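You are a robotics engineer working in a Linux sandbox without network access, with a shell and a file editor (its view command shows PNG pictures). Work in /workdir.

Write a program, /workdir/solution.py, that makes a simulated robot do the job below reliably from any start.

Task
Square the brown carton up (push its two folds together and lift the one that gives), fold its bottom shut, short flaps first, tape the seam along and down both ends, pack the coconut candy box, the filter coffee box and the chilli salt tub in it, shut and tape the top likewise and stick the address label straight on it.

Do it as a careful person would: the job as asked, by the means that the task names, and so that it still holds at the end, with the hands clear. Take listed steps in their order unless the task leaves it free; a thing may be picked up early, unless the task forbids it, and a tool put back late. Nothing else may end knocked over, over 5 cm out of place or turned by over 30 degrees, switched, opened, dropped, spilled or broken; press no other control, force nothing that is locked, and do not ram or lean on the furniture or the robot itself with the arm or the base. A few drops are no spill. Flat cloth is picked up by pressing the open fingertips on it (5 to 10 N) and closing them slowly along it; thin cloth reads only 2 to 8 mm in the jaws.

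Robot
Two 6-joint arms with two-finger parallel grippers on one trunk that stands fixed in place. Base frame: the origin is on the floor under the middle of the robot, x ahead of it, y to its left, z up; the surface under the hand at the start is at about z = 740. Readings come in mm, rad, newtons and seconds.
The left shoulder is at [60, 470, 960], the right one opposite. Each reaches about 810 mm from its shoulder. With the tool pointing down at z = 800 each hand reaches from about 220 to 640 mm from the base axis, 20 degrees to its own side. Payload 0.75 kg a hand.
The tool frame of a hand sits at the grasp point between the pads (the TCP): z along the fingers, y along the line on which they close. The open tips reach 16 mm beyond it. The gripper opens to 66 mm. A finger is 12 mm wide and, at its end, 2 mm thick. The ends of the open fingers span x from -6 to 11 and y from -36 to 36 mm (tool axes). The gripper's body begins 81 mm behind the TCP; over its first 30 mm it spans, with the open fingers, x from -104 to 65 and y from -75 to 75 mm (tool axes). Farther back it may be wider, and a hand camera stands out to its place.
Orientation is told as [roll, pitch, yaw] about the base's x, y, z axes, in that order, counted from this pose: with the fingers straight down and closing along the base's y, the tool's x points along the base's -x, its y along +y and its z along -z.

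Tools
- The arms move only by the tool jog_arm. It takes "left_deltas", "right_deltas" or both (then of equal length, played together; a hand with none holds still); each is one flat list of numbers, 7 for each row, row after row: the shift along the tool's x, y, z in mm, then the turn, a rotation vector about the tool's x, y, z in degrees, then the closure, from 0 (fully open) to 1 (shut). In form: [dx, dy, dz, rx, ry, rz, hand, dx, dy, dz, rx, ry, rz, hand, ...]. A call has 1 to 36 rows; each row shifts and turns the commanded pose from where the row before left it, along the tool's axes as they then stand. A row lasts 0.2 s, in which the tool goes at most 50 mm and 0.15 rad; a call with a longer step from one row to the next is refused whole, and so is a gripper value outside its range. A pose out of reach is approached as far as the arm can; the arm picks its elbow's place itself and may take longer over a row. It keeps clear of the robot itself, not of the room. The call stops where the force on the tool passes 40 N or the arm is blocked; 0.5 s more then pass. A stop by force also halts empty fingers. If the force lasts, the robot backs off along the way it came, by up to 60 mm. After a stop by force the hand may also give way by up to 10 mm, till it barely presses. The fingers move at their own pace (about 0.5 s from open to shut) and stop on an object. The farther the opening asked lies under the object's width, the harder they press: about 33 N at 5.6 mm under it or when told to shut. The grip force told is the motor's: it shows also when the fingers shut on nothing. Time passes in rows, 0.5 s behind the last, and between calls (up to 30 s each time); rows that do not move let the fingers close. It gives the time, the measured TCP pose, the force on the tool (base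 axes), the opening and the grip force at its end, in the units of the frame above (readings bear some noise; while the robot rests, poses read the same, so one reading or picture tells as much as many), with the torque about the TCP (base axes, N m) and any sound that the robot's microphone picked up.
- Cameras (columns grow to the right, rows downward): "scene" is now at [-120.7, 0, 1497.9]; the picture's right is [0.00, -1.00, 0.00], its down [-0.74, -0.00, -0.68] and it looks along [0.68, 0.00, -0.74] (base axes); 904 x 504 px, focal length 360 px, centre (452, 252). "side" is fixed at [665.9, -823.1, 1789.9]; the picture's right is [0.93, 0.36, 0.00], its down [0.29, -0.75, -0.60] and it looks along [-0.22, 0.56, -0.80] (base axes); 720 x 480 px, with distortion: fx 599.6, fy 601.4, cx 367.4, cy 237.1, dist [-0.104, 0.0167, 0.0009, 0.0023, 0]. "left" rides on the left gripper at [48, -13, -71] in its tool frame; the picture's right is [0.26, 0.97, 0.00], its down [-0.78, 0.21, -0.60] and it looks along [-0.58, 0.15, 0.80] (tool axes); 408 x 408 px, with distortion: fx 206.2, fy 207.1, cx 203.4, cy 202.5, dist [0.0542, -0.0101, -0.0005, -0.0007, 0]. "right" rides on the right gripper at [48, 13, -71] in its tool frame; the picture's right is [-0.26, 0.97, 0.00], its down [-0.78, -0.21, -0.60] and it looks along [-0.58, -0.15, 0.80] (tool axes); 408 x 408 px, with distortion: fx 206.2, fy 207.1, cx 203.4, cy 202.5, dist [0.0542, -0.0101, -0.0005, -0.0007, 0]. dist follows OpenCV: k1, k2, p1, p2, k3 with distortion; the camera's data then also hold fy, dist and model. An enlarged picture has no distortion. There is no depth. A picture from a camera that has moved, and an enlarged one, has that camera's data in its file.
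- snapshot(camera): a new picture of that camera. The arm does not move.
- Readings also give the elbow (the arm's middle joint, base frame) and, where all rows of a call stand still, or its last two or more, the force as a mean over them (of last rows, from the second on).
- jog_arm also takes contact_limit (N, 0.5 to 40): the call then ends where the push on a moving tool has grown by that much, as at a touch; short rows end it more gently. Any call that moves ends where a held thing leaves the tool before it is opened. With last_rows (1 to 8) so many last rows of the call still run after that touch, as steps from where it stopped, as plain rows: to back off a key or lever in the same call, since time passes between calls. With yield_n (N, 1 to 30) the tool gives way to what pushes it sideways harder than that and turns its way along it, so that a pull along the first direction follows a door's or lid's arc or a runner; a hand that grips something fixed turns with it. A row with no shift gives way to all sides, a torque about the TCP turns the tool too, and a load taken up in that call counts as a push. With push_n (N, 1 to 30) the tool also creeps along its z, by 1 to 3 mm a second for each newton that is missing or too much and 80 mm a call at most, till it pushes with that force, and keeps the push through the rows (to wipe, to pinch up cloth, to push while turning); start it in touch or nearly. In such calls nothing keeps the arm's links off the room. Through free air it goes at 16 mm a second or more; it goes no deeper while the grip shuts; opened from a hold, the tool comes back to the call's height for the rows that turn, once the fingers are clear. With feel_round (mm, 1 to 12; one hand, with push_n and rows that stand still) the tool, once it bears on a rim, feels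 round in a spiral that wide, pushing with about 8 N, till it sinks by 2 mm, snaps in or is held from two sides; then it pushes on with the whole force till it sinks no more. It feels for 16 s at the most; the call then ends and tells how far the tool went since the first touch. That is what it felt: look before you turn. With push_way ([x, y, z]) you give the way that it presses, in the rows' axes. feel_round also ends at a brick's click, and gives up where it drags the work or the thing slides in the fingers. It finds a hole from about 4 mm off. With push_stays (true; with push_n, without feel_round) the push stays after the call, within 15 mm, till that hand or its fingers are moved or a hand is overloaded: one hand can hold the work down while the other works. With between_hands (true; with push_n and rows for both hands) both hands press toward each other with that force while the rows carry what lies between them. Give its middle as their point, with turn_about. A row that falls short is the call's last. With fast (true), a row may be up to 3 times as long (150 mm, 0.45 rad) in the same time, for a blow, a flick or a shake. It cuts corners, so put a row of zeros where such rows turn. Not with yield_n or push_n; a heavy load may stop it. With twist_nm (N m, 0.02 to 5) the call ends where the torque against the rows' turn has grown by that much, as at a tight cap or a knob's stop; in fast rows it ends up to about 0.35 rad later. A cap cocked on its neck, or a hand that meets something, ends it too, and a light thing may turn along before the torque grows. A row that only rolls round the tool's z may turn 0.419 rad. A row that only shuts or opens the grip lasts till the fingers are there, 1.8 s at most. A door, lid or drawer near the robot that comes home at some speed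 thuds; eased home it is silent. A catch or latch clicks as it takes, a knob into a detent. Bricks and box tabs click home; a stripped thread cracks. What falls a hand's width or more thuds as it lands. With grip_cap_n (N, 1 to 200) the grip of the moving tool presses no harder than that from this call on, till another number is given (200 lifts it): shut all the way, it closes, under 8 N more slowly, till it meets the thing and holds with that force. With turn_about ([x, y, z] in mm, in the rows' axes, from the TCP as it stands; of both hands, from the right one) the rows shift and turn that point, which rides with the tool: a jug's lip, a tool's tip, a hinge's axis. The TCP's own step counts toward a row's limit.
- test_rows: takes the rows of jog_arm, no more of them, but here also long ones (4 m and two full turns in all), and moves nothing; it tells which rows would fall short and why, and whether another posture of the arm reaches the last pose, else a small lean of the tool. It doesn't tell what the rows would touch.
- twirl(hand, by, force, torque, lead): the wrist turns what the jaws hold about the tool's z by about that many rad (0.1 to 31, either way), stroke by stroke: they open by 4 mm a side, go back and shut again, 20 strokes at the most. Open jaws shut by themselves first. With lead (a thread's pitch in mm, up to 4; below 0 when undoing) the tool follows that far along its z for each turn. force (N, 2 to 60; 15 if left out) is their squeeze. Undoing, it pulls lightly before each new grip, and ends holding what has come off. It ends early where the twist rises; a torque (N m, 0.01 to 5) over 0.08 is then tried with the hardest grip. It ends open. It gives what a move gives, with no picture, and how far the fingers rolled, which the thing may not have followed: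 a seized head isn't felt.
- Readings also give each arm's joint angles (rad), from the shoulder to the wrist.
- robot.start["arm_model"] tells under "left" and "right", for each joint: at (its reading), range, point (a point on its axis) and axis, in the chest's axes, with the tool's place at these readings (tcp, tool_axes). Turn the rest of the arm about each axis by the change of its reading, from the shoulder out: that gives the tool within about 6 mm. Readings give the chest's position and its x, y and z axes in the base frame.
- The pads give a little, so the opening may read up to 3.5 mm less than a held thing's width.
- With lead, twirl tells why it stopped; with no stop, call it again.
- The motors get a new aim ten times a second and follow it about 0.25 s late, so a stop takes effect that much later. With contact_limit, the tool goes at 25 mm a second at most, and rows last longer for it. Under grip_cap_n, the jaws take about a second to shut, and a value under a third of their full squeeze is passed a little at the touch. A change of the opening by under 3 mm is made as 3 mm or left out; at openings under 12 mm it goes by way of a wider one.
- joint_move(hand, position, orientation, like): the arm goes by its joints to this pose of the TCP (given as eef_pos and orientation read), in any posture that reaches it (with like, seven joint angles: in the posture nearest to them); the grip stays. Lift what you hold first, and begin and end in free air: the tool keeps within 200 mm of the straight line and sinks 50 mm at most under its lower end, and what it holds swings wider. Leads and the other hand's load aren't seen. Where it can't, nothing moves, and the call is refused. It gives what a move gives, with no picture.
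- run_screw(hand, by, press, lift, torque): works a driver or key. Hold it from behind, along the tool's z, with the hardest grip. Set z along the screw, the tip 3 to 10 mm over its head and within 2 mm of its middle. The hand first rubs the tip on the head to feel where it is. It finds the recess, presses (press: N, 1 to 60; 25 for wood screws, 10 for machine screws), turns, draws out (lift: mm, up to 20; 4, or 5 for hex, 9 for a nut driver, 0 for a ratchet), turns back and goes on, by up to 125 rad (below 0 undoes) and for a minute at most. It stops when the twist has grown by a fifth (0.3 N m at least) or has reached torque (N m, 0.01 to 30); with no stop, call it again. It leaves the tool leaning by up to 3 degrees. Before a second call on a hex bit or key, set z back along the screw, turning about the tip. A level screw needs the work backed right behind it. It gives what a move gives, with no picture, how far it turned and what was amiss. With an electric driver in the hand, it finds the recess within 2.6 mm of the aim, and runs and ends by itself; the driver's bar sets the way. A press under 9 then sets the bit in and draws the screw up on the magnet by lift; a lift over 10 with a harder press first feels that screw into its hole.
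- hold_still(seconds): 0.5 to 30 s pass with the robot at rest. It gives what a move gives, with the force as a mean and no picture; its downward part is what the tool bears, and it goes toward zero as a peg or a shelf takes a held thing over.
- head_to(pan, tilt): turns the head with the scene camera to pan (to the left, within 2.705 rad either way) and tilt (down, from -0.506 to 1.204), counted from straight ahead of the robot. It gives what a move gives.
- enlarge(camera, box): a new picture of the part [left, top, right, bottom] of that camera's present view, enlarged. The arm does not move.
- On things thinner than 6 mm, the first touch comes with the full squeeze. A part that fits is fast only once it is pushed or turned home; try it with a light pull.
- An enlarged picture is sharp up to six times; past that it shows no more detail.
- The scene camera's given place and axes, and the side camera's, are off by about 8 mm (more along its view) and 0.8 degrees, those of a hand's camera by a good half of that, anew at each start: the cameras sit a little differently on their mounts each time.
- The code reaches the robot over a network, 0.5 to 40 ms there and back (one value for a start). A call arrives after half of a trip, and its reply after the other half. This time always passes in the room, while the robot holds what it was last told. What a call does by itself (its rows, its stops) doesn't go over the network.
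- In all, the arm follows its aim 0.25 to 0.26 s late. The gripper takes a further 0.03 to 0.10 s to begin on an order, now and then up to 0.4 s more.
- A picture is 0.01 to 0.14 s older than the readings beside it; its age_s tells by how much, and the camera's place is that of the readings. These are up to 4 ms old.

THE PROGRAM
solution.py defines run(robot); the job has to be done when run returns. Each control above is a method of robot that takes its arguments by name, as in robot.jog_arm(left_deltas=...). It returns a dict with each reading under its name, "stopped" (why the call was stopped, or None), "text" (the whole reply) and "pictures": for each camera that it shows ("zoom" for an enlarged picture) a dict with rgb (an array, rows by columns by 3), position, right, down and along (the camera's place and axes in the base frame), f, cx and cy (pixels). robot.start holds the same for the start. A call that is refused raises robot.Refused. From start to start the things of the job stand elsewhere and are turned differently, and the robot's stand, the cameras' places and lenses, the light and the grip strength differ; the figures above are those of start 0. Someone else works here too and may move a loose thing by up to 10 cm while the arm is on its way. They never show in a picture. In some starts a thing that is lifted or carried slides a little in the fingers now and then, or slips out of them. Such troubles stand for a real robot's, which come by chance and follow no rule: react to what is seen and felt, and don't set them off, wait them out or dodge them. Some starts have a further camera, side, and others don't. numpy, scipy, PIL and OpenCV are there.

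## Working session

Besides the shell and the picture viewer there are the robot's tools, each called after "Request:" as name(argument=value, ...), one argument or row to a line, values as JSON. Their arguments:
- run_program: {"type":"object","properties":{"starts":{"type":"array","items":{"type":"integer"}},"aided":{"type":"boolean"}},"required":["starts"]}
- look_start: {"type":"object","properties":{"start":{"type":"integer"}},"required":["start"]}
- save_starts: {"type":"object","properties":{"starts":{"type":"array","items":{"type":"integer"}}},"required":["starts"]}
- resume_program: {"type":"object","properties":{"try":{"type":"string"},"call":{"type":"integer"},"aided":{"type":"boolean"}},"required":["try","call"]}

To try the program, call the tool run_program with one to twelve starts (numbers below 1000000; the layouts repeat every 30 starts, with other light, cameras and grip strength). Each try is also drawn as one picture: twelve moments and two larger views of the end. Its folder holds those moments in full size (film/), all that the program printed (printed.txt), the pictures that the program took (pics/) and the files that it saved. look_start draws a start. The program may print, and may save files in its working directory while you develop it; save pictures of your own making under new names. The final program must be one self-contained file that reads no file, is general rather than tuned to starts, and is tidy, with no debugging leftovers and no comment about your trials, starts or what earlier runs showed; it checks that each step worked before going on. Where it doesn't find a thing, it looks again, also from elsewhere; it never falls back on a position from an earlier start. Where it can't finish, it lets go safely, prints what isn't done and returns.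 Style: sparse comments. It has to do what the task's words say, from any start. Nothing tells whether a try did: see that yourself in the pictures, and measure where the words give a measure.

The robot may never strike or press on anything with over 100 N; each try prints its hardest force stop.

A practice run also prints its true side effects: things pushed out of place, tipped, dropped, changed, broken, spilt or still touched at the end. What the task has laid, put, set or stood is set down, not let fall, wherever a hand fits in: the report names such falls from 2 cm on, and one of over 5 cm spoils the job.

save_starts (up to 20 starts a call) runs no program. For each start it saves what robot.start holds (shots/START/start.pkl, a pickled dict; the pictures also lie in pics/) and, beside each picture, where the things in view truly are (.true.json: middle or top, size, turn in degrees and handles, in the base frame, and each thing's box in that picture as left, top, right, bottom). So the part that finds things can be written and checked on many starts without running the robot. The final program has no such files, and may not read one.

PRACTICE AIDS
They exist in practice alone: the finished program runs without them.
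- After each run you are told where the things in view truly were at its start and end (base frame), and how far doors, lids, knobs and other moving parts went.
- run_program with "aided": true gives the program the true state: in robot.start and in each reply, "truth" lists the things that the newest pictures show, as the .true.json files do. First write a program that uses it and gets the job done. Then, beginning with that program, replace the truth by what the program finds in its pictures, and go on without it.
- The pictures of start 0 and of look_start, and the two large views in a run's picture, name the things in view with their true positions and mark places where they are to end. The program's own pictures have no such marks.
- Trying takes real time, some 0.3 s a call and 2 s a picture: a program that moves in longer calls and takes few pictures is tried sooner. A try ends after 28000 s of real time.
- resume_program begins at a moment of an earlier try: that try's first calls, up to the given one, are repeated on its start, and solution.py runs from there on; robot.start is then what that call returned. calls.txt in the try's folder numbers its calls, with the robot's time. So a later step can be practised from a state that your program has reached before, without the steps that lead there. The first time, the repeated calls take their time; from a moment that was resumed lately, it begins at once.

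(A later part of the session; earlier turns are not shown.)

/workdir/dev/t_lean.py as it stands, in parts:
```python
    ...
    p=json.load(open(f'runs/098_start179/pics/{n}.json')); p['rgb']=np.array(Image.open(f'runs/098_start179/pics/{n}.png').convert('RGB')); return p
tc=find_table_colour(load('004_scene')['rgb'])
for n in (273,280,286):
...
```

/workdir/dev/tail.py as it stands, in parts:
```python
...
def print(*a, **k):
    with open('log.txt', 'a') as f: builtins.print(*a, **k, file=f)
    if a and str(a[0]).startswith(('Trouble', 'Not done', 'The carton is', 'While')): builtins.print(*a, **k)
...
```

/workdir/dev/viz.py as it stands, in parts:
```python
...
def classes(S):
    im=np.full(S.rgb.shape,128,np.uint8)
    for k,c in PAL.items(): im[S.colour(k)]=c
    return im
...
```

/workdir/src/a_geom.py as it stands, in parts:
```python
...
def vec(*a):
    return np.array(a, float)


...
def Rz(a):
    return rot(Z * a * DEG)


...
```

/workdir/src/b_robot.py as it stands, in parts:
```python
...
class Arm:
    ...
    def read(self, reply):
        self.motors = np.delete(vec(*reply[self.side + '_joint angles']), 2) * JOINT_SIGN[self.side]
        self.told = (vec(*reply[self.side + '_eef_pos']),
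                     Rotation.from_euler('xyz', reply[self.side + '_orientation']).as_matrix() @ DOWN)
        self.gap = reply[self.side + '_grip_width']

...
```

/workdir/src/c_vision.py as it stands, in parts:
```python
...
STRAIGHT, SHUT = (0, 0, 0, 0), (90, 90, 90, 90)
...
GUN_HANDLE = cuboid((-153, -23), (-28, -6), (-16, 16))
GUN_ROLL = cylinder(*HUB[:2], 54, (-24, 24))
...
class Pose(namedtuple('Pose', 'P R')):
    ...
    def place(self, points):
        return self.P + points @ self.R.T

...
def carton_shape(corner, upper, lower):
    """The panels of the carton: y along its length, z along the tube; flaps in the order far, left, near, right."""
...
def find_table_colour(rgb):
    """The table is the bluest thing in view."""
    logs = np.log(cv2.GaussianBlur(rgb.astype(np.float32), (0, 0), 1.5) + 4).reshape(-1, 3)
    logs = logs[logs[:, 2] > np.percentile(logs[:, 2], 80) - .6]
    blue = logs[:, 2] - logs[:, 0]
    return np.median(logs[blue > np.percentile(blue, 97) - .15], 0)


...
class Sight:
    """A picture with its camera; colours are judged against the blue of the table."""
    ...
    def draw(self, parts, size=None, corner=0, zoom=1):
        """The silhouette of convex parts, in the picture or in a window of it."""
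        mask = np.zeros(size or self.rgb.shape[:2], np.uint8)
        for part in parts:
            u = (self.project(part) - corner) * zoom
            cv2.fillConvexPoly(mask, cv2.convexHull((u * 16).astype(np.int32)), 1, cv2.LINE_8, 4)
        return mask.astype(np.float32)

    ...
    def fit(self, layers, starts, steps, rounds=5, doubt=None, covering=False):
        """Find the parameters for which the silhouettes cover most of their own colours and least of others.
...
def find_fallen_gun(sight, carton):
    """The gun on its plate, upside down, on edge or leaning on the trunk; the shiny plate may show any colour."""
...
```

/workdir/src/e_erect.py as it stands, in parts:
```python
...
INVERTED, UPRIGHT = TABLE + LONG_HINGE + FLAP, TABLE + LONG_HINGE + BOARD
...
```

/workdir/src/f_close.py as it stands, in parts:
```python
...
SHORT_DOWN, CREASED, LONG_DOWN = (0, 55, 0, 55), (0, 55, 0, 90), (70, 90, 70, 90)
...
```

View /workdir/v/walls.png

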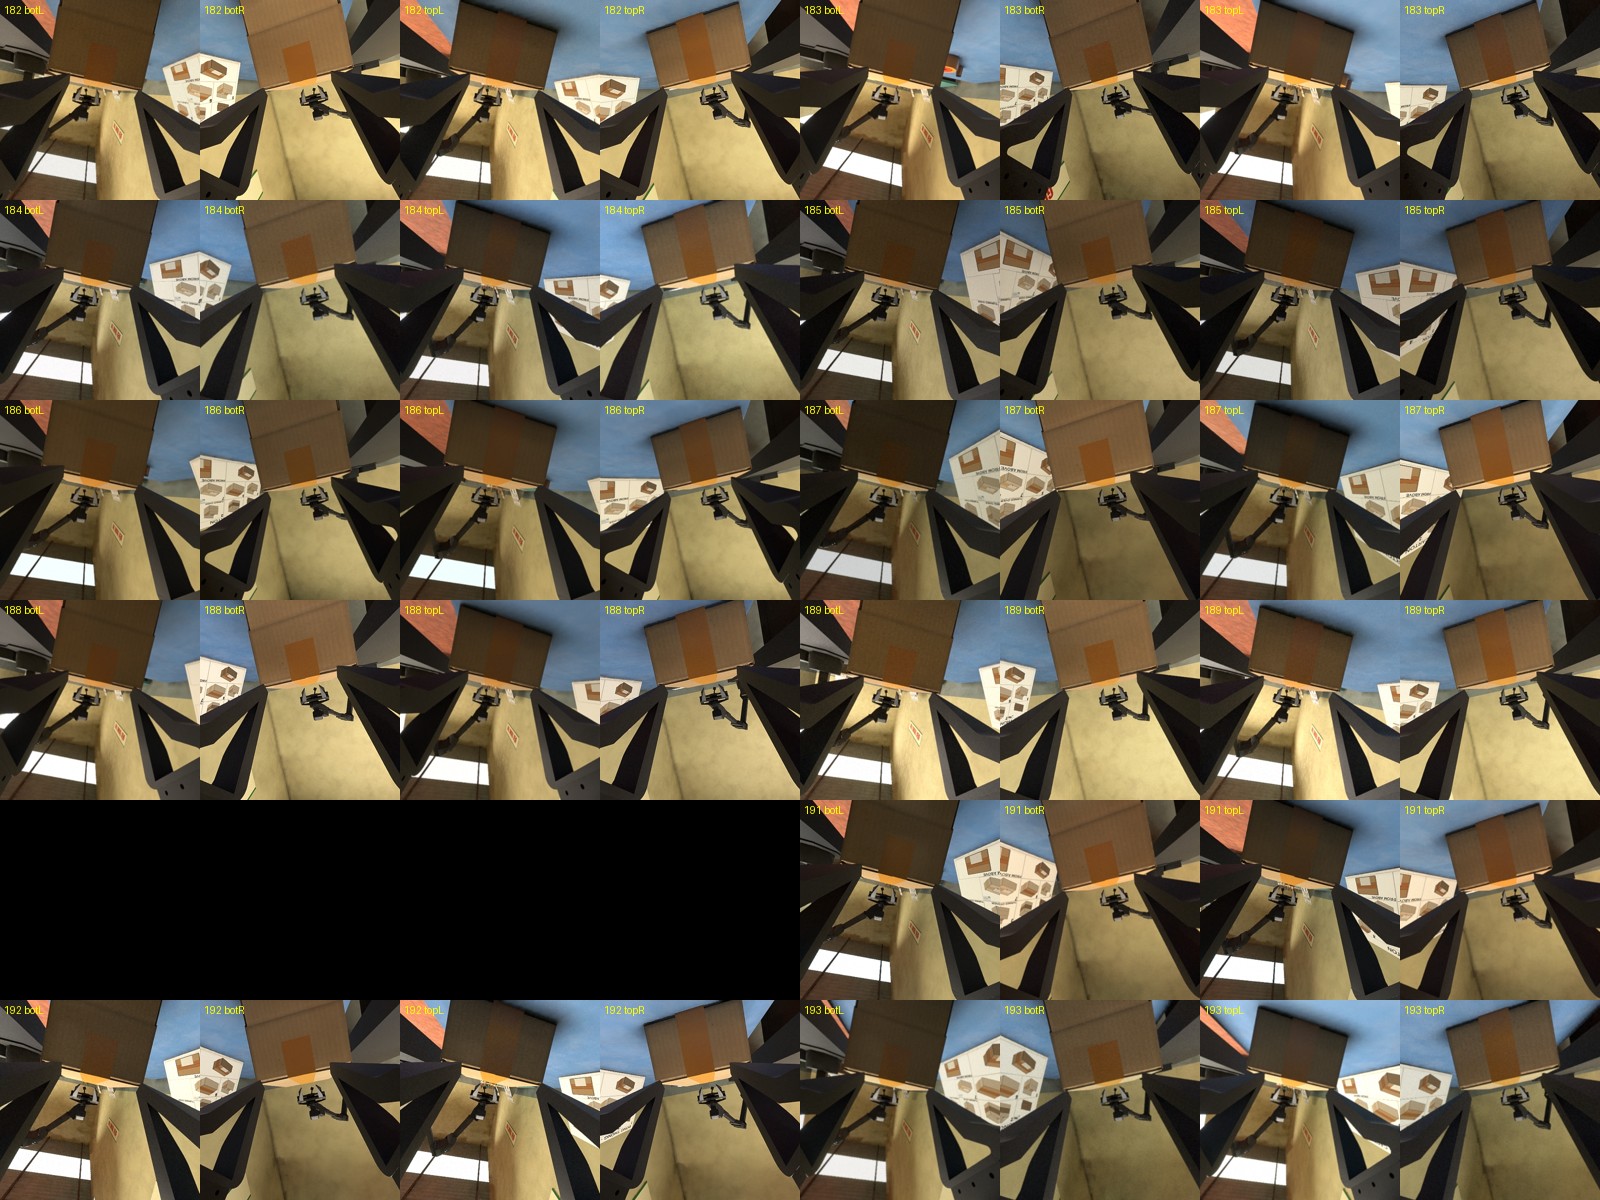

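View /workdir/v/m.png

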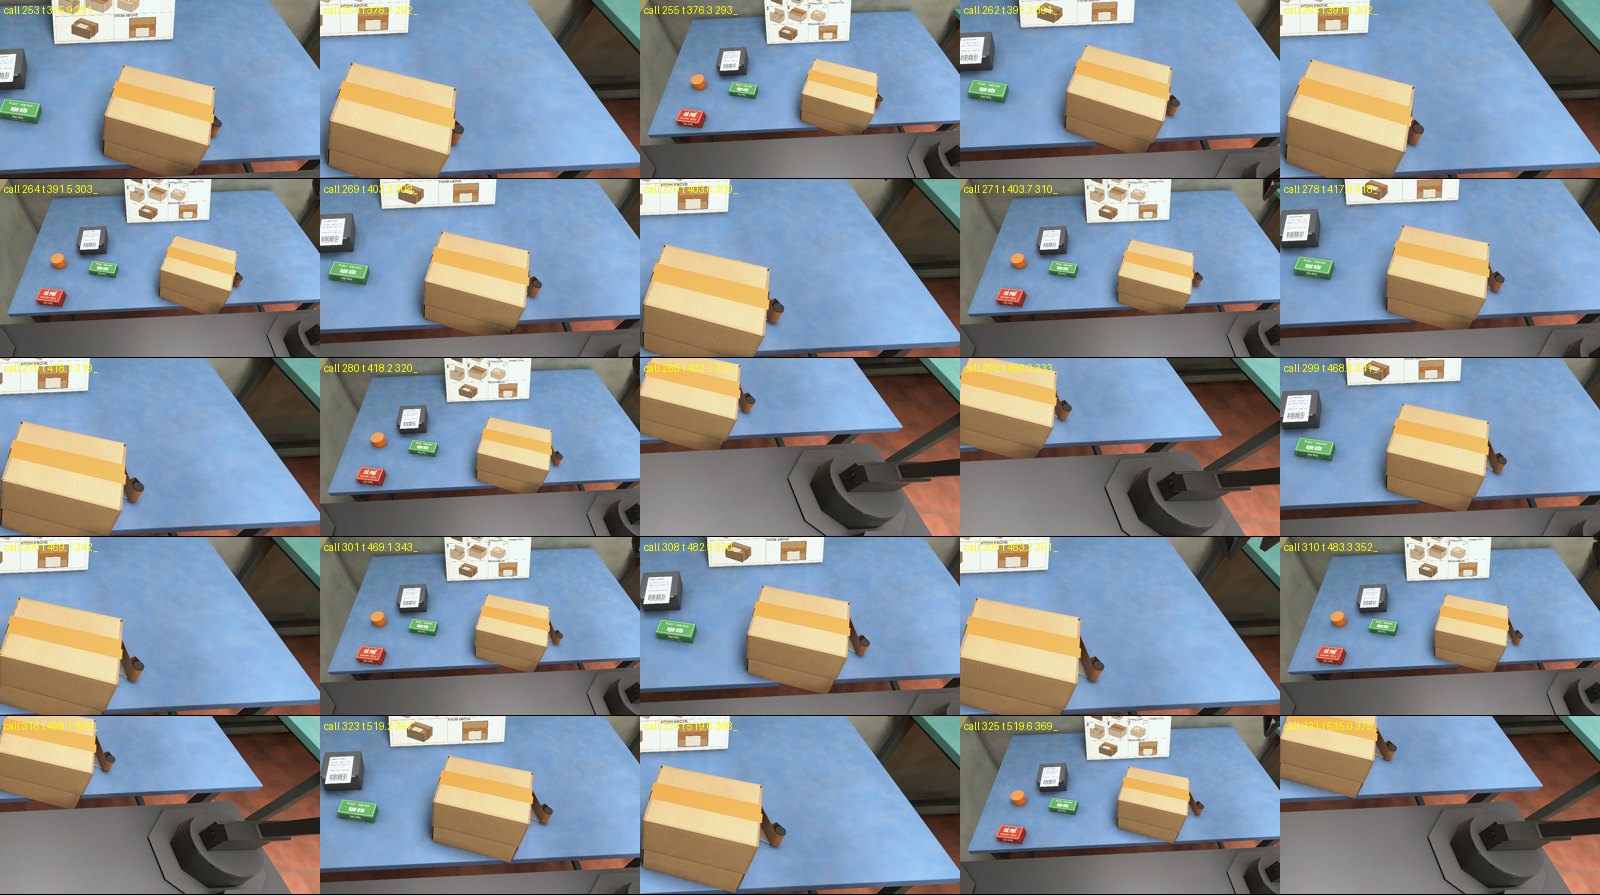

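```bash
cd /workdir; sed -n '1,/^def find_gun/p' src/c_vision.py; cat dev/falltest.py
```

```text
# ---------------------------------------------------------------- shapes

TABLE, WORK_Y = 740, -220
HALF_LENGTH, HALF_WIDTH, BOARD, FLAP = 110, 80, 3, 80
LONG_HINGE, SHORT_HINGE = 51, 47
STRAIGHT, SHUT = (0, 0, 0, 0), (90, 90, 90, 90)

GUN_HEIGHT = 769
GRIP, HUB, ROLLER = vec(-85, -17, 0), vec(35, 9, 0), vec(140, -50, 0)
GUN_HANDLE = cuboid((-153, -23), (-28, -6), (-16, 16))
GUN_ROLL = cylinder(*HUB[:2], 54, (-24, 24))
GUN_DISC = cylinder(*HUB[:2], 33, (24,))
GUN_NOSE = np.vstack([cylinder(*ROLLER[:2], 11, (-24, 24)), cuboid((70,), (-30, 20), (-24,))])
GUN_PLATE = np.array([(x, y, -29) for x, y in ((-42, -34), (-42, 26), (70, 26), (150, -47), (142, -58))], float)
GUN_RESTS = [(np.eye(3), GUN_HEIGHT), (Rx(180), 766), (Ry(-21) @ Rx(-90), 789), (Ry(48) @ Rx(-90), 827)]
GUN_ON_TRUNK = [(Ry(20) @ Rx(-23), 803)]

LABEL_HEIGHT = 815
LABEL = cuboid((-57, 57), (-38, 38), (0,))

Good = namedtuple('Good', 'name colour length width height axis')
CANDY = Good('coconut candy box', 'green', 110, 50, 34, None)
COFFEE = Good('filter coffee box', 'red', 90, 52, 40, None)
TUB = Good('chilli salt tub', 'card', 54, 54, 46, 'z')
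GOODS = CANDY, COFFEE, TUB

HAND_BODY = np.vstack([cuboid((-37, 20), range(-75, 76, 30), (-75, -97)), cuboid((-100, -70), (-22, 22), (-94,)),
                       cuboid((-113, 60), (-22, 22), (-117,)), cuboid((60,), (0,), (-75,)),
                       cuboid((-35, 35), (-35, 35), (-140, -200))])
FINGER_SECTIONS = (0, 6, 2, 16), (-4, 9, 7, 6), (-8, 12, 12, -4), (-17, 20, 22, -27), (-27, 27, 26, -50)


class Pose(namedtuple('Pose', 'P R')):
    def at(self, x, y, z):
        return self.P + self.R @ vec(x, y, z)

    def place(self, points):
        return self.P + points @ self.R.T

    @property
    def yaw(self):
        return heading(self.R[:, 1]) - 90


TRUNK = Pose(vec(0, 0, 900), np.eye(3)), vec(170, 700, 300)
TRUNK_TOP = cuboid((60, 175), (-600, 0), (837,))


def on_its_side(good):
    return good._replace(width=good.height, height=good.width, axis=good.axis and 'y')


def good_shape(good):
    x, y, z = (vec(-.5, .5) * size for size in good[2:5])
    if good.axis == 'z':
        return cylinder(0, 0, x[1], z)
    return cylinder(0, 0, x[1], y) @ Rx(90) if good.axis else cuboid(x, y, z)


def carton_shape(corner, upper, lower):
    """The panels of the carton: y along its length, z along the tube; flaps in the order far, left, near, right."""
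    across = vec(sin(corner), -cos(corner), 0) * HALF_WIDTH
    corners = [across - Y * HALF_LENGTH, across + Y * HALF_LENGTH, Y * HALF_LENGTH - across, -Y * HALF_LENGTH - across]
    panels = []
    for i, hinge in enumerate((LONG_HINGE, SHORT_HINGE) * 2):
        a, b = corners[i], corners[(i + 1) % 4]
        along = unit(b - a)
        out = vec(along[1], -along[0], 0)
        edge = np.array([a - along * 2, b + along * 2])
        panels.append(np.vstack([edge + Z * z + out * t for z in (hinge, -hinge) for t in (0, BOARD)]))
        edge = np.array([a + along * 2, b - along * 2])
        for up, fold in ((Z, upper[i]), (-Z, lower[i])):
            way, face = up * cos(fold) - out * sin(fold), out * cos(fold) + up * sin(fold)
            panels.append(np.vstack([edge + up * hinge + way * r + face * t for r in (0, FLAP) for t in (0, BOARD)]))
    return np.array(panels)


def lying_shape(x, y, yaw, corner, tilt=0):
    """The carton on its side, by the middle of the wall that it lies on; tilt lifts it about its left fold."""
    R = Rz(yaw) @ Rx(-tilt)
    fold = vec(x, y, TABLE + BOARD) + Rz(yaw) @ Y * HALF_LENGTH
    centre = fold + R @ vec(0, -HALF_LENGTH - HALF_WIDTH * cos(corner), HALF_WIDTH * sin(corner))
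    return Pose(centre, R @ Ry(-90)).place(carton_shape(corner, STRAIGHT, STRAIGHT))


def hand_points(way):
    fingers = [cuboid((back, front), vec(-1, 1) * (way.gap / 2 + thick), (z,)) for back, front, thick, z in FINGER_SECTIONS]
    return Pose(way.P - way.R @ TIP, way.R).place(np.vstack([*fingers, HAND_BODY]))


def clearance(points, blocks):
    """How near the points come to the blocks (pose, half sizes)."""
    beyond = [np.abs((points - pose.P) @ pose.R) - half for pose, half in blocks]
    return min((np.linalg.norm(np.maximum(d, 0), axis=1) + np.minimum(d.max(1), 0)).min() for d in beyond)


def finger_shape(side, gap, length=1., margin=0.):
    tip = cuboid((-margin, 6 + margin), (-margin, 1 + margin), (16 + margin,))
    root = cuboid((-9 - margin, 14 + margin), (-margin, 9.5 + margin), (-8,))
    return (np.vstack([tip, tip + (root - tip) * length]) + Y * gap / 2) * vec(1, side, 1)


# ---------------------------------------------------------------- vision

def find_table_colour(rgb):
    """The table is the bluest thing in view."""
    logs = np.log(cv2.GaussianBlur(rgb.astype(np.float32), (0, 0), 1.5) + 4).reshape(-1, 3)
    logs = logs[logs[:, 2] > np.percentile(logs[:, 2], 80) - .6]
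    blue = logs[:, 2] - logs[:, 0]
    return np.median(logs[blue > np.percentile(blue, 97) - .15], 0)


def covered(masks):
    """Each mask less those that follow it."""
    return [mask * (sum(masks[i + 1:]) == 0) for i, mask in enumerate(masks)]


class Sight:
    """A picture with its camera; colours are judged against the blue of the table."""

    def __init__(self, picture, error, table_colour=None):
        self.rgb, self.picture = picture['rgb'], picture
        self.focal, self.centre = picture['f'], vec(picture['cx'], picture['cy'])
        self.table_colour, self.classes = table_colour, None
        self.correct(error)

    def correct(self, error):
        axes = np.array([self.picture[k] for k in ('right', 'down', 'along')], float)
        self.origin, self.axes = vec(*self.picture['position']) + error[:3] @ axes, rot(error[3:]) @ axes

    def project(self, P):
        d = (P - self.origin) @ self.axes.T
        return self.centre + self.focal * d[..., :2] / d[..., 2:]

    def scale(self, P):
        return self.focal / ((P - self.origin) @ self.axes[2])

    def ground(self, u, z):
        ray = np.concatenate([(u - self.centre) / self.focal, np.ones_like(u[..., :1])], -1) @ self.axes
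        return self.origin + ray * (z - self.origin[2]) / ray[..., 2:]

    def colour(self, *names):
        if self.classes is None:
            logs = np.log(cv2.GaussianBlur(self.rgb.astype(np.float32), (0, 0), .8) + 4)
            r, light, b = np.moveaxis(logs - self.table_colour, -1, 0)
            r, b = r - light, b - light
            red = (r > .55) & (b > np.interp(r, (.55, .72, 1.4), (-.42, -.7, -1.04)))
            white = (self.rgb.min(2) > 235) | (light > .25) & (b - r < -.28) & (r > .08) & (r < .4) & (b > -.36)
            card = ~red & ((r > .36) & (b < np.where(light > -.5, -.45, -.64)) | (light > .15) & (r > .15) & (b < -.36))
            self.classes = {'table': ~white & (b - r > -.28) & (b > -.25) & (r > -.2), 'green': (r < .02) & (b < -.42),
                            'red': red, 'white': white, 'card': card, 'orange': card & (r > .74) & (b < -.95),
                            'warm': r + b / 2 > .3}
        return np.any([self.classes[name] for name in names], 0)

    def weight(self, own, others):
        """How much each pixel speaks for a part of those own colours; a colour named again counts again."""
        return sum(self.colour(name) * np.float32(sign) for names, sign in ((own, 1), (others, -1)) for name in names)

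    def tint(self, points):
        """The median hue about these points, whatever the light's strength."""
        u = self.project(points).astype(np.float32)[None]
        logs = np.log(cv2.remap(self.rgb, u[..., 0], u[..., 1], cv2.INTER_LINEAR)[0] + 4.)
        return np.median(logs[:, ::2] - logs[:, 1:2], 0)

    def blobs(self, mask, z, least):
        """Patches of at least that many mm2 at height z, largest first: (area, points on that plane)."""
        mask = cv2.morphologyEx(mask.astype(np.uint8), cv2.MORPH_OPEN, np.ones((3, 3)))
        found = []
        for contour in cv2.findContours(mask, cv2.RETR_EXTERNAL, cv2.CHAIN_APPROX_NONE)[0]:
            points = self.ground(contour[:, 0].astype(float), z)
            area = cv2.contourArea(points[:, :2].astype(np.float32))
            if area > least:
                found.append((area, points))
        return sorted(found, key=lambda blob: -blob[0])

    def draw(self, parts, size=None, corner=0, zoom=1):
        """The silhouette of convex parts, in the picture or in a window of it."""
        mask = np.zeros(size or self.rgb.shape[:2], np.uint8)
        for part in parts:
            u = (self.project(part) - corner) * zoom
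            cv2.fillConvexPoly(mask, cv2.convexHull((u * 16).astype(np.int32)), 1, cv2.LINE_8, 4)
        return mask.astype(np.float32)

    def share(self, parts, *names):
        """Which part of the silhouette has one of these colours."""
        mask = self.draw(parts)
        return float((mask * self.colour(*names)).sum() / max(mask.sum(), 1))

    def explained(self, parts, name):
        """Which part of the patches of that colour that it overlaps the silhouette covers."""
        mask = cv2.dilate(self.draw(parts), np.ones((7, 7))) > 0
        patches = cv2.connectedComponents(cv2.erode(self.colour(name).astype(np.uint8), np.ones((5, 5))))[1]
        overlapped = np.isin(patches, patches[mask & (patches > 0)])
        return float(mask[overlapped].sum()) / max(overlapped.sum(), 1)

    def fit(self, layers, starts, steps, rounds=5, doubt=None, covering=False):
        """Find the parameters for which the silhouettes cover most of their own colours and least of others.

        layers: (parameters -> convex parts, own colours, other colours). doubt: how far the parameters may
        lie from the start. Gives the parameters and how well they fit, 1 at best.
        """
        u = self.project(np.vstack([part for shape, _, _ in layers for s in starts for part in shape(*s)]))
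        margin = 20 + .15 * np.ptp(u, axis=0).max()
        corner, end = (np.clip(bound, 0, self.rgb.shape[1::-1]) for bound in (u.min(0) - margin, u.max(0) + margin))
        extent = np.maximum(end - corner, 20)
        zoom = 360 / math.sqrt(extent.prod())
        size = tuple(int(n) for n in extent * zoom)
        window = np.c_[np.eye(2), -corner] * zoom
        weights = [cv2.warpAffine(self.weight(*colours), window, size).ravel() for _, *colours in layers]

        def masks(x):
            drawn = [self.draw(shape(*x), size[::-1], corner, zoom).ravel() for shape, _, _ in layers]
            return covered(drawn) if covering else drawn

        def gain(x, start):
            total = sum(m @ w for m, w in zip(masks(x), weights))
            return total if doubt is None else total - 20 * (((x - start) / doubt) ** 2).sum()

        def climb(x, start, steps, rounds):
            best, moves = gain(x, start), list(np.diag(steps))
            for _ in range(rounds):
                for _ in range(12):
                    origin = x
                    for move in moves + [None]:
                        move = x - origin if move is None else move
                        for sign in (1, -1):
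                            while move.any() and (value := gain(x + sign * move, start)) > best:
                                x, best = x + sign * move, value
                    if x is origin:
                        break
                moves = [move / 2 for move in moves]
            return best, x, start

        steps = vec(*steps)
        rough = sorted((climb(vec(*s), vec(*s), steps, 1) for s in starts), key=lambda o: -o[0])
        x = max((climb(x, start, steps / 2, rounds - 1) for _, x, start in rough[:3]), key=lambda o: o[0])[1]
        right, known, area = np.sum([(m @ w, m @ np.abs(w), m.sum()) for m, w in zip(masks(x), weights)], 0)
        return x, float(right / max(known, .3 * area, 1))

    def fingertips(self, way, reach):
        """Where the two fingertips of a hand at about `way` show: (side, pixel) for those seen clearly."""
        hand = Pose(way.P - way.R @ TIP, way.R)
        bright = cv2.GaussianBlur(self.rgb, (0, 0), 1).max(2).astype(np.float32)
        levels = vec(.5, .62, .74, .86) * min(np.percentile(bright, 70), 170)
        scale = self.scale(way.P)
        n, span = int(36 * scale), int(reach * scale)
        scores, expected = [], []
        for side in (1, -1):
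            u = self.project(hand.at(TIP[0], side * way.gap / 2, TIP[2]))
            finger, halo, longer = (self.draw([hand.place(finger_shape(side, way.gap, *size))], (2 * n + 1,) * 2, u - n)
                                    for size in ((1, 0), (.9, 3.5), (1.8, 0)))
            halo *= 1 - longer
            patch = cv2.getRectSubPix(bright, (2 * (n + span) + 1,) * 2, tuple(u))
            darks = [1 / (1 + np.exp((patch - float(level)) / 6)) for level in levels]
            template = finger / finger.sum() - halo / halo.sum()
            scores.append(np.max([cv2.matchTemplate(dark, template, cv2.TM_CCORR) for dark in darks], 0))
            expected.append(u)
        slack = np.ones((int(8 * scale) | 1,) * 2, np.uint8)
        near = np.zeros_like(scores[0])
        near[cv2.minMaxLoc(sum(cv2.dilate(s, slack) for s in scores))[3][::-1]] = 1
        peaks = [cv2.minMaxLoc(s * cv2.dilate(near, slack)) for s in scores]
        return [(side, u + peak[3] - span) for side, u, peak in zip((1, -1), expected, peaks) if peak[1] > .78]


def middle(points):
    return vec(*cv2.minAreaRect(points[:, :2].astype(np.float32))[0])


def find_lying(sight, guess, free):
    """The carton on its side: x, y, yaw, corner angle, tilt; `free` says which of them are sought."""
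    def filled(x):
        full = vec(*guess[0])
        full[free] = x
        full[3] = np.clip(full[3], 0, 137)
        return full

    def shape(*x):
        return lying_shape(*filled(x))

    x, quality = sight.fit([(shape, ['card'], ['table'])], [vec(*g)[free] for g in guess], vec(8, 8, 4, 6, 3)[free],
                           doubt=vec(30, 30, 4, 90, 90)[free])
    print(f'q{quality:.2f} e{sight.explained(shape(*x), "card"):.2f}', end=' ')  # DEV
    if quality < .9 or sight.explained(shape(*x), 'card') < .8:
        raise Failed('the carton is not seen lying on the table')
    return filled(x)


def find_flat(sight):
    for _, points in sight.blobs(sight.colour('card'), TABLE + 9, 40000):
        x, y = middle(points)
        guess = [(*(vec(x, y, 0) + Rz(yaw) @ Y * HALF_WIDTH)[:2], yaw, 2, 0) for yaw in (-50, -25, 0, 25, 50)]
        return find_lying(sight, guess, [0, 1, 2])[:3]
    raise Failed('the flat carton is not seen')


def fit_good(sight, good, starts, floor, others):
    def pose(x, y, yaw):
        return Pose(vec(x, y, floor + good.height / 2), Rz(yaw))

    layer = lambda *x: [pose(*x).place(good_shape(good))], [good.colour], others
    x, quality = sight.fit([layer], starts, (4, 4, 8 * (good.axis != 'z')))
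    return pose(*x), quality


def find_good(sight, good, ignored):
    """The good as it stands or lies, and its pose."""
    hidden = cv2.dilate(sight.draw(ignored), np.ones((11, 11))) > 0
    mask = cv2.morphologyEx((sight.colour(good.colour) & ~hidden).astype(np.uint8), cv2.MORPH_CLOSE, np.ones((5, 5)))
    options = []
    for area, outline in sight.blobs(mask, TABLE + good.height / 2, .4 * good.length * good.width):
        if area > 3 * good.length * good.width or good.axis and sight.share([outline], 'orange') < .03:
            continue
        patch = sight.draw([outline])
        for form, bonus in ((good, 0), (on_its_side(good), -.1)):
            starts = [(*middle(outline), yaw) for yaw in range(0, 180, 180 if form.axis == 'z' else 30)]
            pose, quality = fit_good(sight, form, starts, TABLE, ['table'])
            drawn = sight.draw([pose.place(good_shape(form))])
            common = (patch * drawn).sum()
            options.append((quality * common / patch.sum() * (common / drawn.sum()) ** .4 + bonus, form, pose))
    quality, form, pose = max(options, key=lambda o: o[0], default=(0, None, None))
    print('good', good.colour, vec(*[o[0] for o in options]).round(2), end=' ')  # DEV
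    if quality < .72:
        raise Failed(f'the {good.name} is not seen')
    return form, pose


def find_gun(sight, known=None):
exec(open('dev/off.py').read().replace("l if not l.endswith('# DEV') else ''","l if not l.endswith('# DEV') or 'fallen' in l else ''"))
import re,time
for d in sorted(sum([glob.glob(f'runs/{p}_*') for p in sys.argv[1:]],[])):
    seen=set()
    for f in sorted(glob.glob(d+'/fallen*.pkl'),key=lambda f:int(f.split('fallen')[1][:-4])):
        pic,err,tc,P,R=pickle.load(open(f,'rb')); k=tuple((P/8).round())
        if k in seen: continue
        seen.add(k); s=Sight(pic,err,tc); T=Pose(P,R); carton=[]
        log=open(d+'/log.txt').read().split('TRUE '+f.split('fallen')[1][:-4]+' ')[0]
        b=re.findall(r'^box \[(\S+) (\S+) (\S+?)[ \]]',log,re.M)
        if b:
            sh=lambda x,y,yaw: [p for up in (LONG_DOWN,SHUT) for p in Pose(vec(x,y,INVERTED),Rz(yaw)).place(carton_shape(90,up,STRAIGHT))]
            x=s.fit([(sh,['card'],['table'])],[vec(*map(float,b[-1]))],(4,4,2),doubt=vec(4,4,1))[0]; carton=sh(*x)
        t=time.time()
        try: g=find_fallen_gun(s,carton); r=((g.at(*GRIP)-T.at(*GRIP)).round(),(g.at(35,9,0)-T.at(35,9,0)).round(),round(norm(rotvec(g.R@R.T))/DEG))
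        except Failed: r=None
        bad=r is None or norm(r[0])>16 or r[2]>12
        print('  BAD' if bad else '     ',f[5:],P[2],R[2].round(1),*(r or ['none']),f'{time.time()-t:.0f}s',flush=True)
```

```bash
cd /workdir; cat dev/off.py; cat dev/drop3.py; ls runs/*/fallen*.pkl | wc -l; cat > /tmp/t190.py <<'E'
exec(open('dev/off.py').read().replace("l if not l.endswith('# DEV') else ''","l if not l.endswith('# DEV') or 'fallen' in l else ''"))
import json
from PIL import Image
def load(f):
    j=json.load(open(f+'.json')); j['rgb']=np.array(Image.open(f+'.png').convert('RGB')); return j
d='runs/103_start190/pics/'
tc=find_table_colour(load(d+'004_scene')['rgb'])
ims=[]
for n in ('292','293','303','320','327'):
    s=Sight(load(d+n+'_zoom'),np.zeros(6),tc)
    sh=lambda x,y,yaw: [p for up in (LONG_DOWN,SHUT) for p in Pose(vec(x,y,INVERTED),Rz(yaw)).place(carton_shape(90,up,STRAIGHT))]
    x=s.fit([(sh,['card'],['table'])],[vec(350,-200,-20)],(8,8,4))[0]
    try:
        g=find_fallen_gun(s,sh(*x)); print(n,x,g.P.round(),g.R[2].round(1),g.yaw)
        im=s.rgb.copy()
        for part,c in ((GUN_HANDLE,(0,255,0)),(GUN_ROLL,(255,255,0))):
            cv2.drawContours(im,cv2.findContours(s.draw([g.place(part)]).astype(np.uint8),0,1)[0],-1,c,1)
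    except Failed as e: print(n,e); im=s.rgb.copy()
    im[s.classes['red']]=(255,0,255)
    ims.append(cv2.resize(im,(750,420)))
Image.fromarray(np.vstack([np.hstack(ims[:2]),np.hstack(ims[2:4])])).save('v/m.png')
E
python3 /tmp/t190.py
```

```text
"""Offline helpers: exec(open('dev/off.py').read())"""
import sys, glob, json, pickle
src=''.join(open(f).read() for f in sorted(glob.glob('/workdir/src/[a-z]_*.py')))
exec('\n'.join(l if not l.endswith('# DEV') else '' for l in src.split('\n')))
from PIL import Image
np.set_printoptions(linewidth=200,suppress=True,precision=2)
def rigstate(run):
    out=[]
    with open(f'/workdir/runs/{run}/state2.pkl','rb') as f:
        while True:
            try: out.append(pickle.load(f)[2])
            except EOFError: return out
def sight_of(run,name):
    st=rigstate(run)[-1][1]
    f=f'/workdir/runs/{run}/pics/{name}.png'
    pic=json.load(open(f[:-3]+'json')); pic['rgb']=np.array(Image.open(f).convert('RGB'))
    return Sight(pic,st['camera_error'],st['table_colour'])
def overlay(s,shapes,out):
    a=s.rgb.copy(); b=np.zeros_like(a)
    for n,c in (('table',(0,0,160)),('card',(200,150,60)),('red',(255,0,0)),('green',(0,255,0)),('white',(255,255,255))): b[s.colour(n)]=c
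    for sh,c in zip(shapes,((0,255,0),(255,0,255),(0,255,255))):
        cs=cv2.findContours(s.draw(sh).astype(np.uint8),cv2.RETR_LIST,cv2.CHAIN_APPROX_NONE)[0]
        for im in (a,b): cv2.drawContours(im,cs,-1,c,1)
    im=np.hstack([a,b]); im=cv2.resize(im,None,fx=1400/im.shape[1],fy=1400/im.shape[1],interpolation=cv2.INTER_AREA); Image.fromarray(im).save(out)
def zoom_at(run,call):
    """Sight of the last enlarge call up to that call."""
    calls=[l.split() for l in open(f'/workdir/runs/{run}/calls.txt') if l[0].isdigit()]
    z=[int(c[0]) for c in calls if c[-1]=='enlarge']; fs=sorted(glob.glob(f'/workdir/runs/{run}/pics/*zoom.png'),key=lambda f:int(f.split('/')[-1].split('_')[0]))
    return sight_of(run,[f for c,f in zip(z[-len(fs):],fs) if c<=call][-1].split('/')[-1][:-4])
def stack(fs,out='/tmp/o.png'):
    ims=[Image.open(f) for f in fs]; W=Image.new('RGB',(max(i.width for i in ims),sum(i.height for i in ims))); y=0
    for i in ims: W.paste(i,(0,y)); y+=i.height
    W.save(out)


def true_rest(job):
    g = truth(job).get('red tape gun')
    if not g: return None
    C, H = vec(*g['centre']), vec(*g['handles'][0]); best = []
    for R0, *_ in GUN_RESTS:
        R1 = Rz(g['yaw']) @ R0
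        def res(w):
            R = rot(w) @ R1
            return np.r_[(R @ vec(-93.2, -17, 0) - (H - C)) / .5, (math.acos(np.clip(R[2, 2], -1, 1)) / DEG - g['tilt']) / .4, wrap(heading(R[:, 0]) - g['yaw']) / .4, w / .3]
        s = least_squares(res, np.ones(3) * .01); best.append((s.cost, rot(s.x) @ R1))
    return Pose(C, min(best, key=lambda o: o[0])[1])
_see_gun = see_gun

def see_gun(job, expected):
    if job.gun_left: return _see_gun(job, expected)
    try: gun, err = _see_gun(job, expected), None
    except Failed as e: gun, err = None, e
    TRUTH.pop('red tape gun', None); job.rig.look(expected.P, 500); r = job.rig.call('enlarge', camera='scene', box=[452, 200, 752, 400])
    T = true_rest(job); n = job.rig.n
    if T:
        s = job.rig.look(T.P, 460); pickle.dump((s.picture, job.rig.camera_error, job.rig.table_colour, T.P, T.R), open(f'fallen{n}.pkl', 'wb'))
        print('TRUE', n, T.P, 'yaw', round(heading(T.R[:, 0])), 'up', T.R[2].round(2), 'seen', gun and ((gun.at(*GRIP) - T.at(*GRIP)).round(), round(norm(rotvec(gun.R @ T.R.T)) / DEG)))
    else: print('TRUE', n, 'none', gun and gun.P); shot(job, f'none{n}', expected.P, 700, False)
    if err: raise err
    return gun
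COUNT = [None]
_row = Arm.row
def row(arm, way):
    r = _row(arm, way)
    if arm.side == 'right' and arm.held and COUNT[0] is not None:
        COUNT[0] -= 1
        if COUNT[0] == 0: print('DROP at', way.P.round())
        if -5 < COUNT[0] <= 0: r[6] = .45
    return r
Arm.row = row
_tape = tape
def tape(job):
    rng = np.random.default_rng(int(job.gun_home.P[0] * 1000) + job.rig.n)
    COUNT[0] = int(rng.integers(10, 72)) if not job.tries else None
    try: _tape(job)
    finally: COUNT[0] = None
STEPS = [(n, tape if f is _tape else f, t) for n, f, t in STEPS]
TRIES = 6
80
fallen []
292 the tape gun is not seen
fallen [0. 5. 4. 0. 6. 6. 4. 4. 0. 6.]
293 [ 310.  -213.   -22.5] [ 173. -350.  803.] [-0.3 -0.4  0.9] 88.26042821876044
fallen [0. 5. 4. 0. 0. 0. 0. 0. 0. 6.]
303 [ 317.5 -210.   -24. ] [ 174. -343.  803.] [-0.3 -0.4  0.9] 87.76042821876047
fallen [0. 5. 4. 0. 0. 0. 4. 0. 0. 0.]
320 [ 311.5  -195.5   -20.25] [ 184. -598.  766.] [ 0.  0. -1.] 88.00000000000003
fallen [ 0.  7.  0.  0. 10.  0.  7.  0.  0. 10.  6.  6.  5.  5.  8.]
327 [ 311.5 -194.5  -20. ] [ 172. -338.  803.] [-0.3 -0.4  0.9] 88.26042821876044
```

View /workdir/v/m.png

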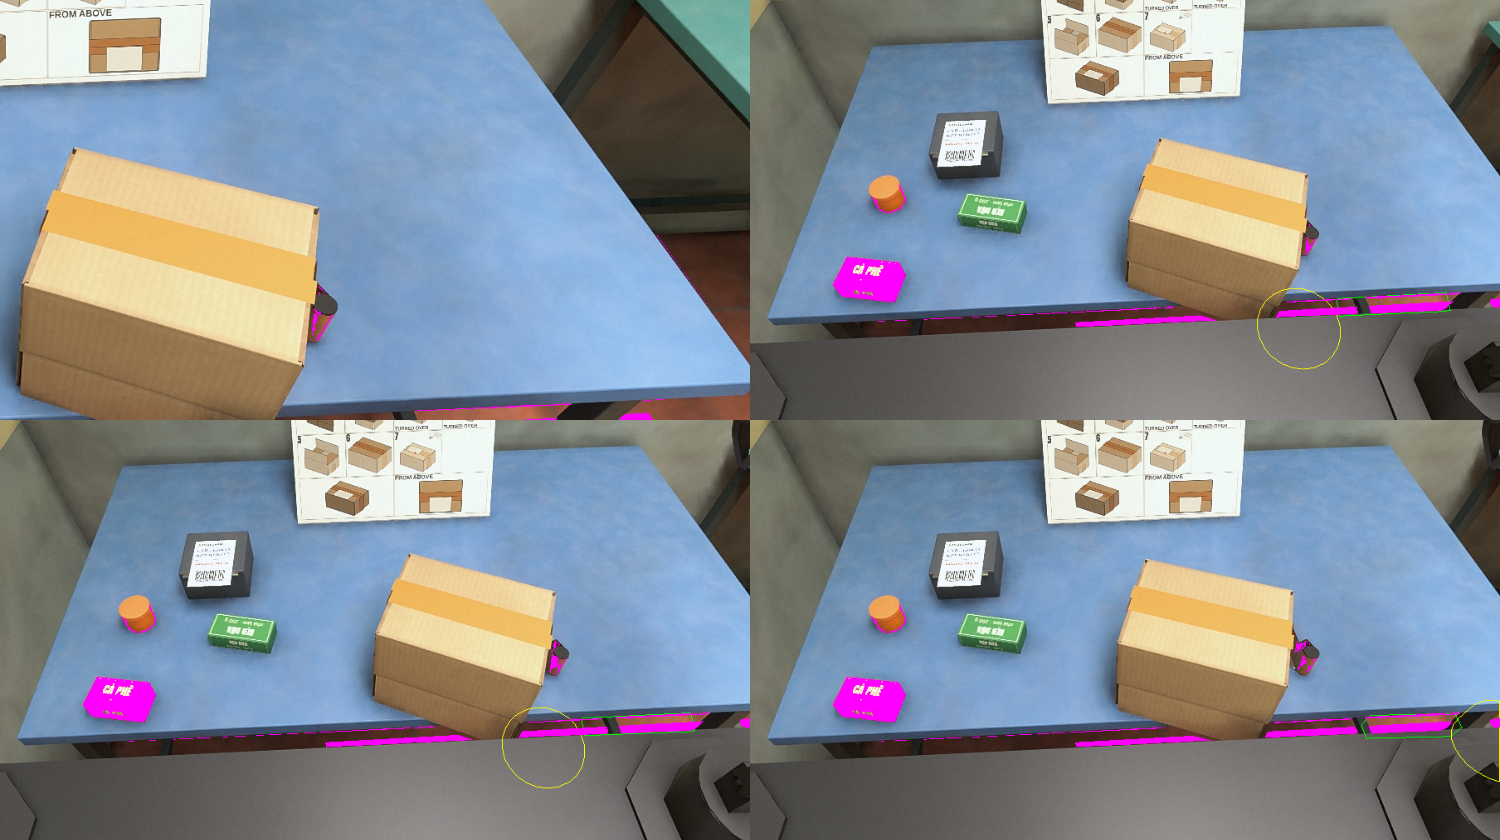

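```bash
cd /workdir; for f in $(grep -l "tape gun has slipped" runs/0{87,89,90,92,97,98,99}_*/printed.txt runs/10[1-3]_*/printed.txt); do d=$(dirname $f); echo "== $d"; grep -c "gun has slipped" $f; [ -f $d/log.txt ] && grep -B3 -A1 "gun has slipped" $d/log.txt | cut -c1-330 | sed 's/| true.*top \[[^]]*\]//' ; python3 - $d <<'E'
import sys
L=[l.split() for l in open(sys.argv[1]+'/calls.txt') if l[0].isdigit()]
for i,l in enumerate(L):
    if l[-1]=='hold_still' and L[i-1][-1]=='jog_arm' and abs(float(l[1])-float(L[i-1][1])-1.5)<.25:
        print('  at',l[0],l[1],' '.join(f"{x[-1][:5]}{float(x[1])-float(y[1]):.1f}" for x,y in zip(L[i-7:i+1],L[i-8:i])))
E
done
```

```text
== runs/089_start35
1
MARK shut 209 t 274
box [364 -215.5 -1.5] 1.0 0.96 
STOP 222 stopped in row 7 (right hand): the held thing left the tool; the commanded pose is now the measured one
Trouble taping the bottom: the tape gun has slipped out of the fingers.
  FAILED call 223 t 293 l [2 -5 9] F[0 0 3] w66 r [1 -1 7] F[7 -1 2] w0  ['take_gun:1407', 'see_held_gun:1362']
== runs/089_start38
1
box [360.5 -214 -1.2] 0.96 1.0 
box [360.5 -214.5 -0.8] 0.98 1.0 
STOP 686 stopped in row 5 (right hand): the held thing left the tool; the commanded pose is now the measured one
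Trouble taping the top: the tape gun has slipped out of the fingers.
  FAILED call 687 t 830 l [-1 -2 2] F[0 0 0] w66 r [1 -2 7] F[8 -1 2] w0  ['take_gun:1407', 'see_held_gun:1362']
== runs/092_start145
2
  at 243 369.5 jog_a1.7 jog_a2.6 jog_a1.2 jog_a1.3 jog_a2.9 joint2.2 jog_a3.2 hold_1.5
  at 501 772.7 joint1.5 jog_a1.3 enlar0.0 jog_a1.5 jog_a1.1 jog_a1.5 jog_a1.9 hold_1.5
== runs/098_start174
1
  at 423 607.6 jog_a3.7 enlar0.0 jog_a1.5 jog_a0.8 jog_a1.9 enlar0.0 jog_a2.8 hold_1.5
  at 504 736.6 joint1.3 jog_a1.3 enlar0.0 jog_a1.5 jog_a1.3 jog_a1.5 jog_a2.0 hold_1.5
== runs/098_start179
1
  at 231 345.6 jog_a0.8 jog_a1.3 jog_a0.7 jog_a1.3 jog_a5.8 jog_a0.9 jog_a2.5 hold_1.5
== runs/101_start12
1
at aim [0 -104 -2] lag [7 3 13] w29 true [11 -140 -16] psi 32 tilt 2 F[-2 -14 -4] box [-6 -5 0] 
off aim [0 -246 18] lag [0 2 1] w23 true [5 -263 11] psi 25 tilt 1 F[-5 5 -10] box [-6 -5 0] ['snap']
STOP 430 stopped in row 9 (right hand): the held thing left the tool; the commanded pose is now the measured one
Trouble taping the bottom: the tape gun has slipped out of the fingers.
  FAILED call 431 t 531 l [6 -2 -9] F[-2 2 -2] w0 r [0 0 0] F[2 -1 1] w0  ['put_gun_back:1614', 'go:279', 'play:397']
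  at 431 531.1 snaps0.0 jog_a1.2 jog_a1.3 snaps0.1 jog_a3.0 joint2.2 jog_a3.0 hold_1.5
== runs/103_start190
1
  at 250 372.8 jog_a1.7 jog_a2.5 jog_a1.1 jog_a1.4 jog_a2.9 joint2.1 jog_a2.5 hold_1.5
```

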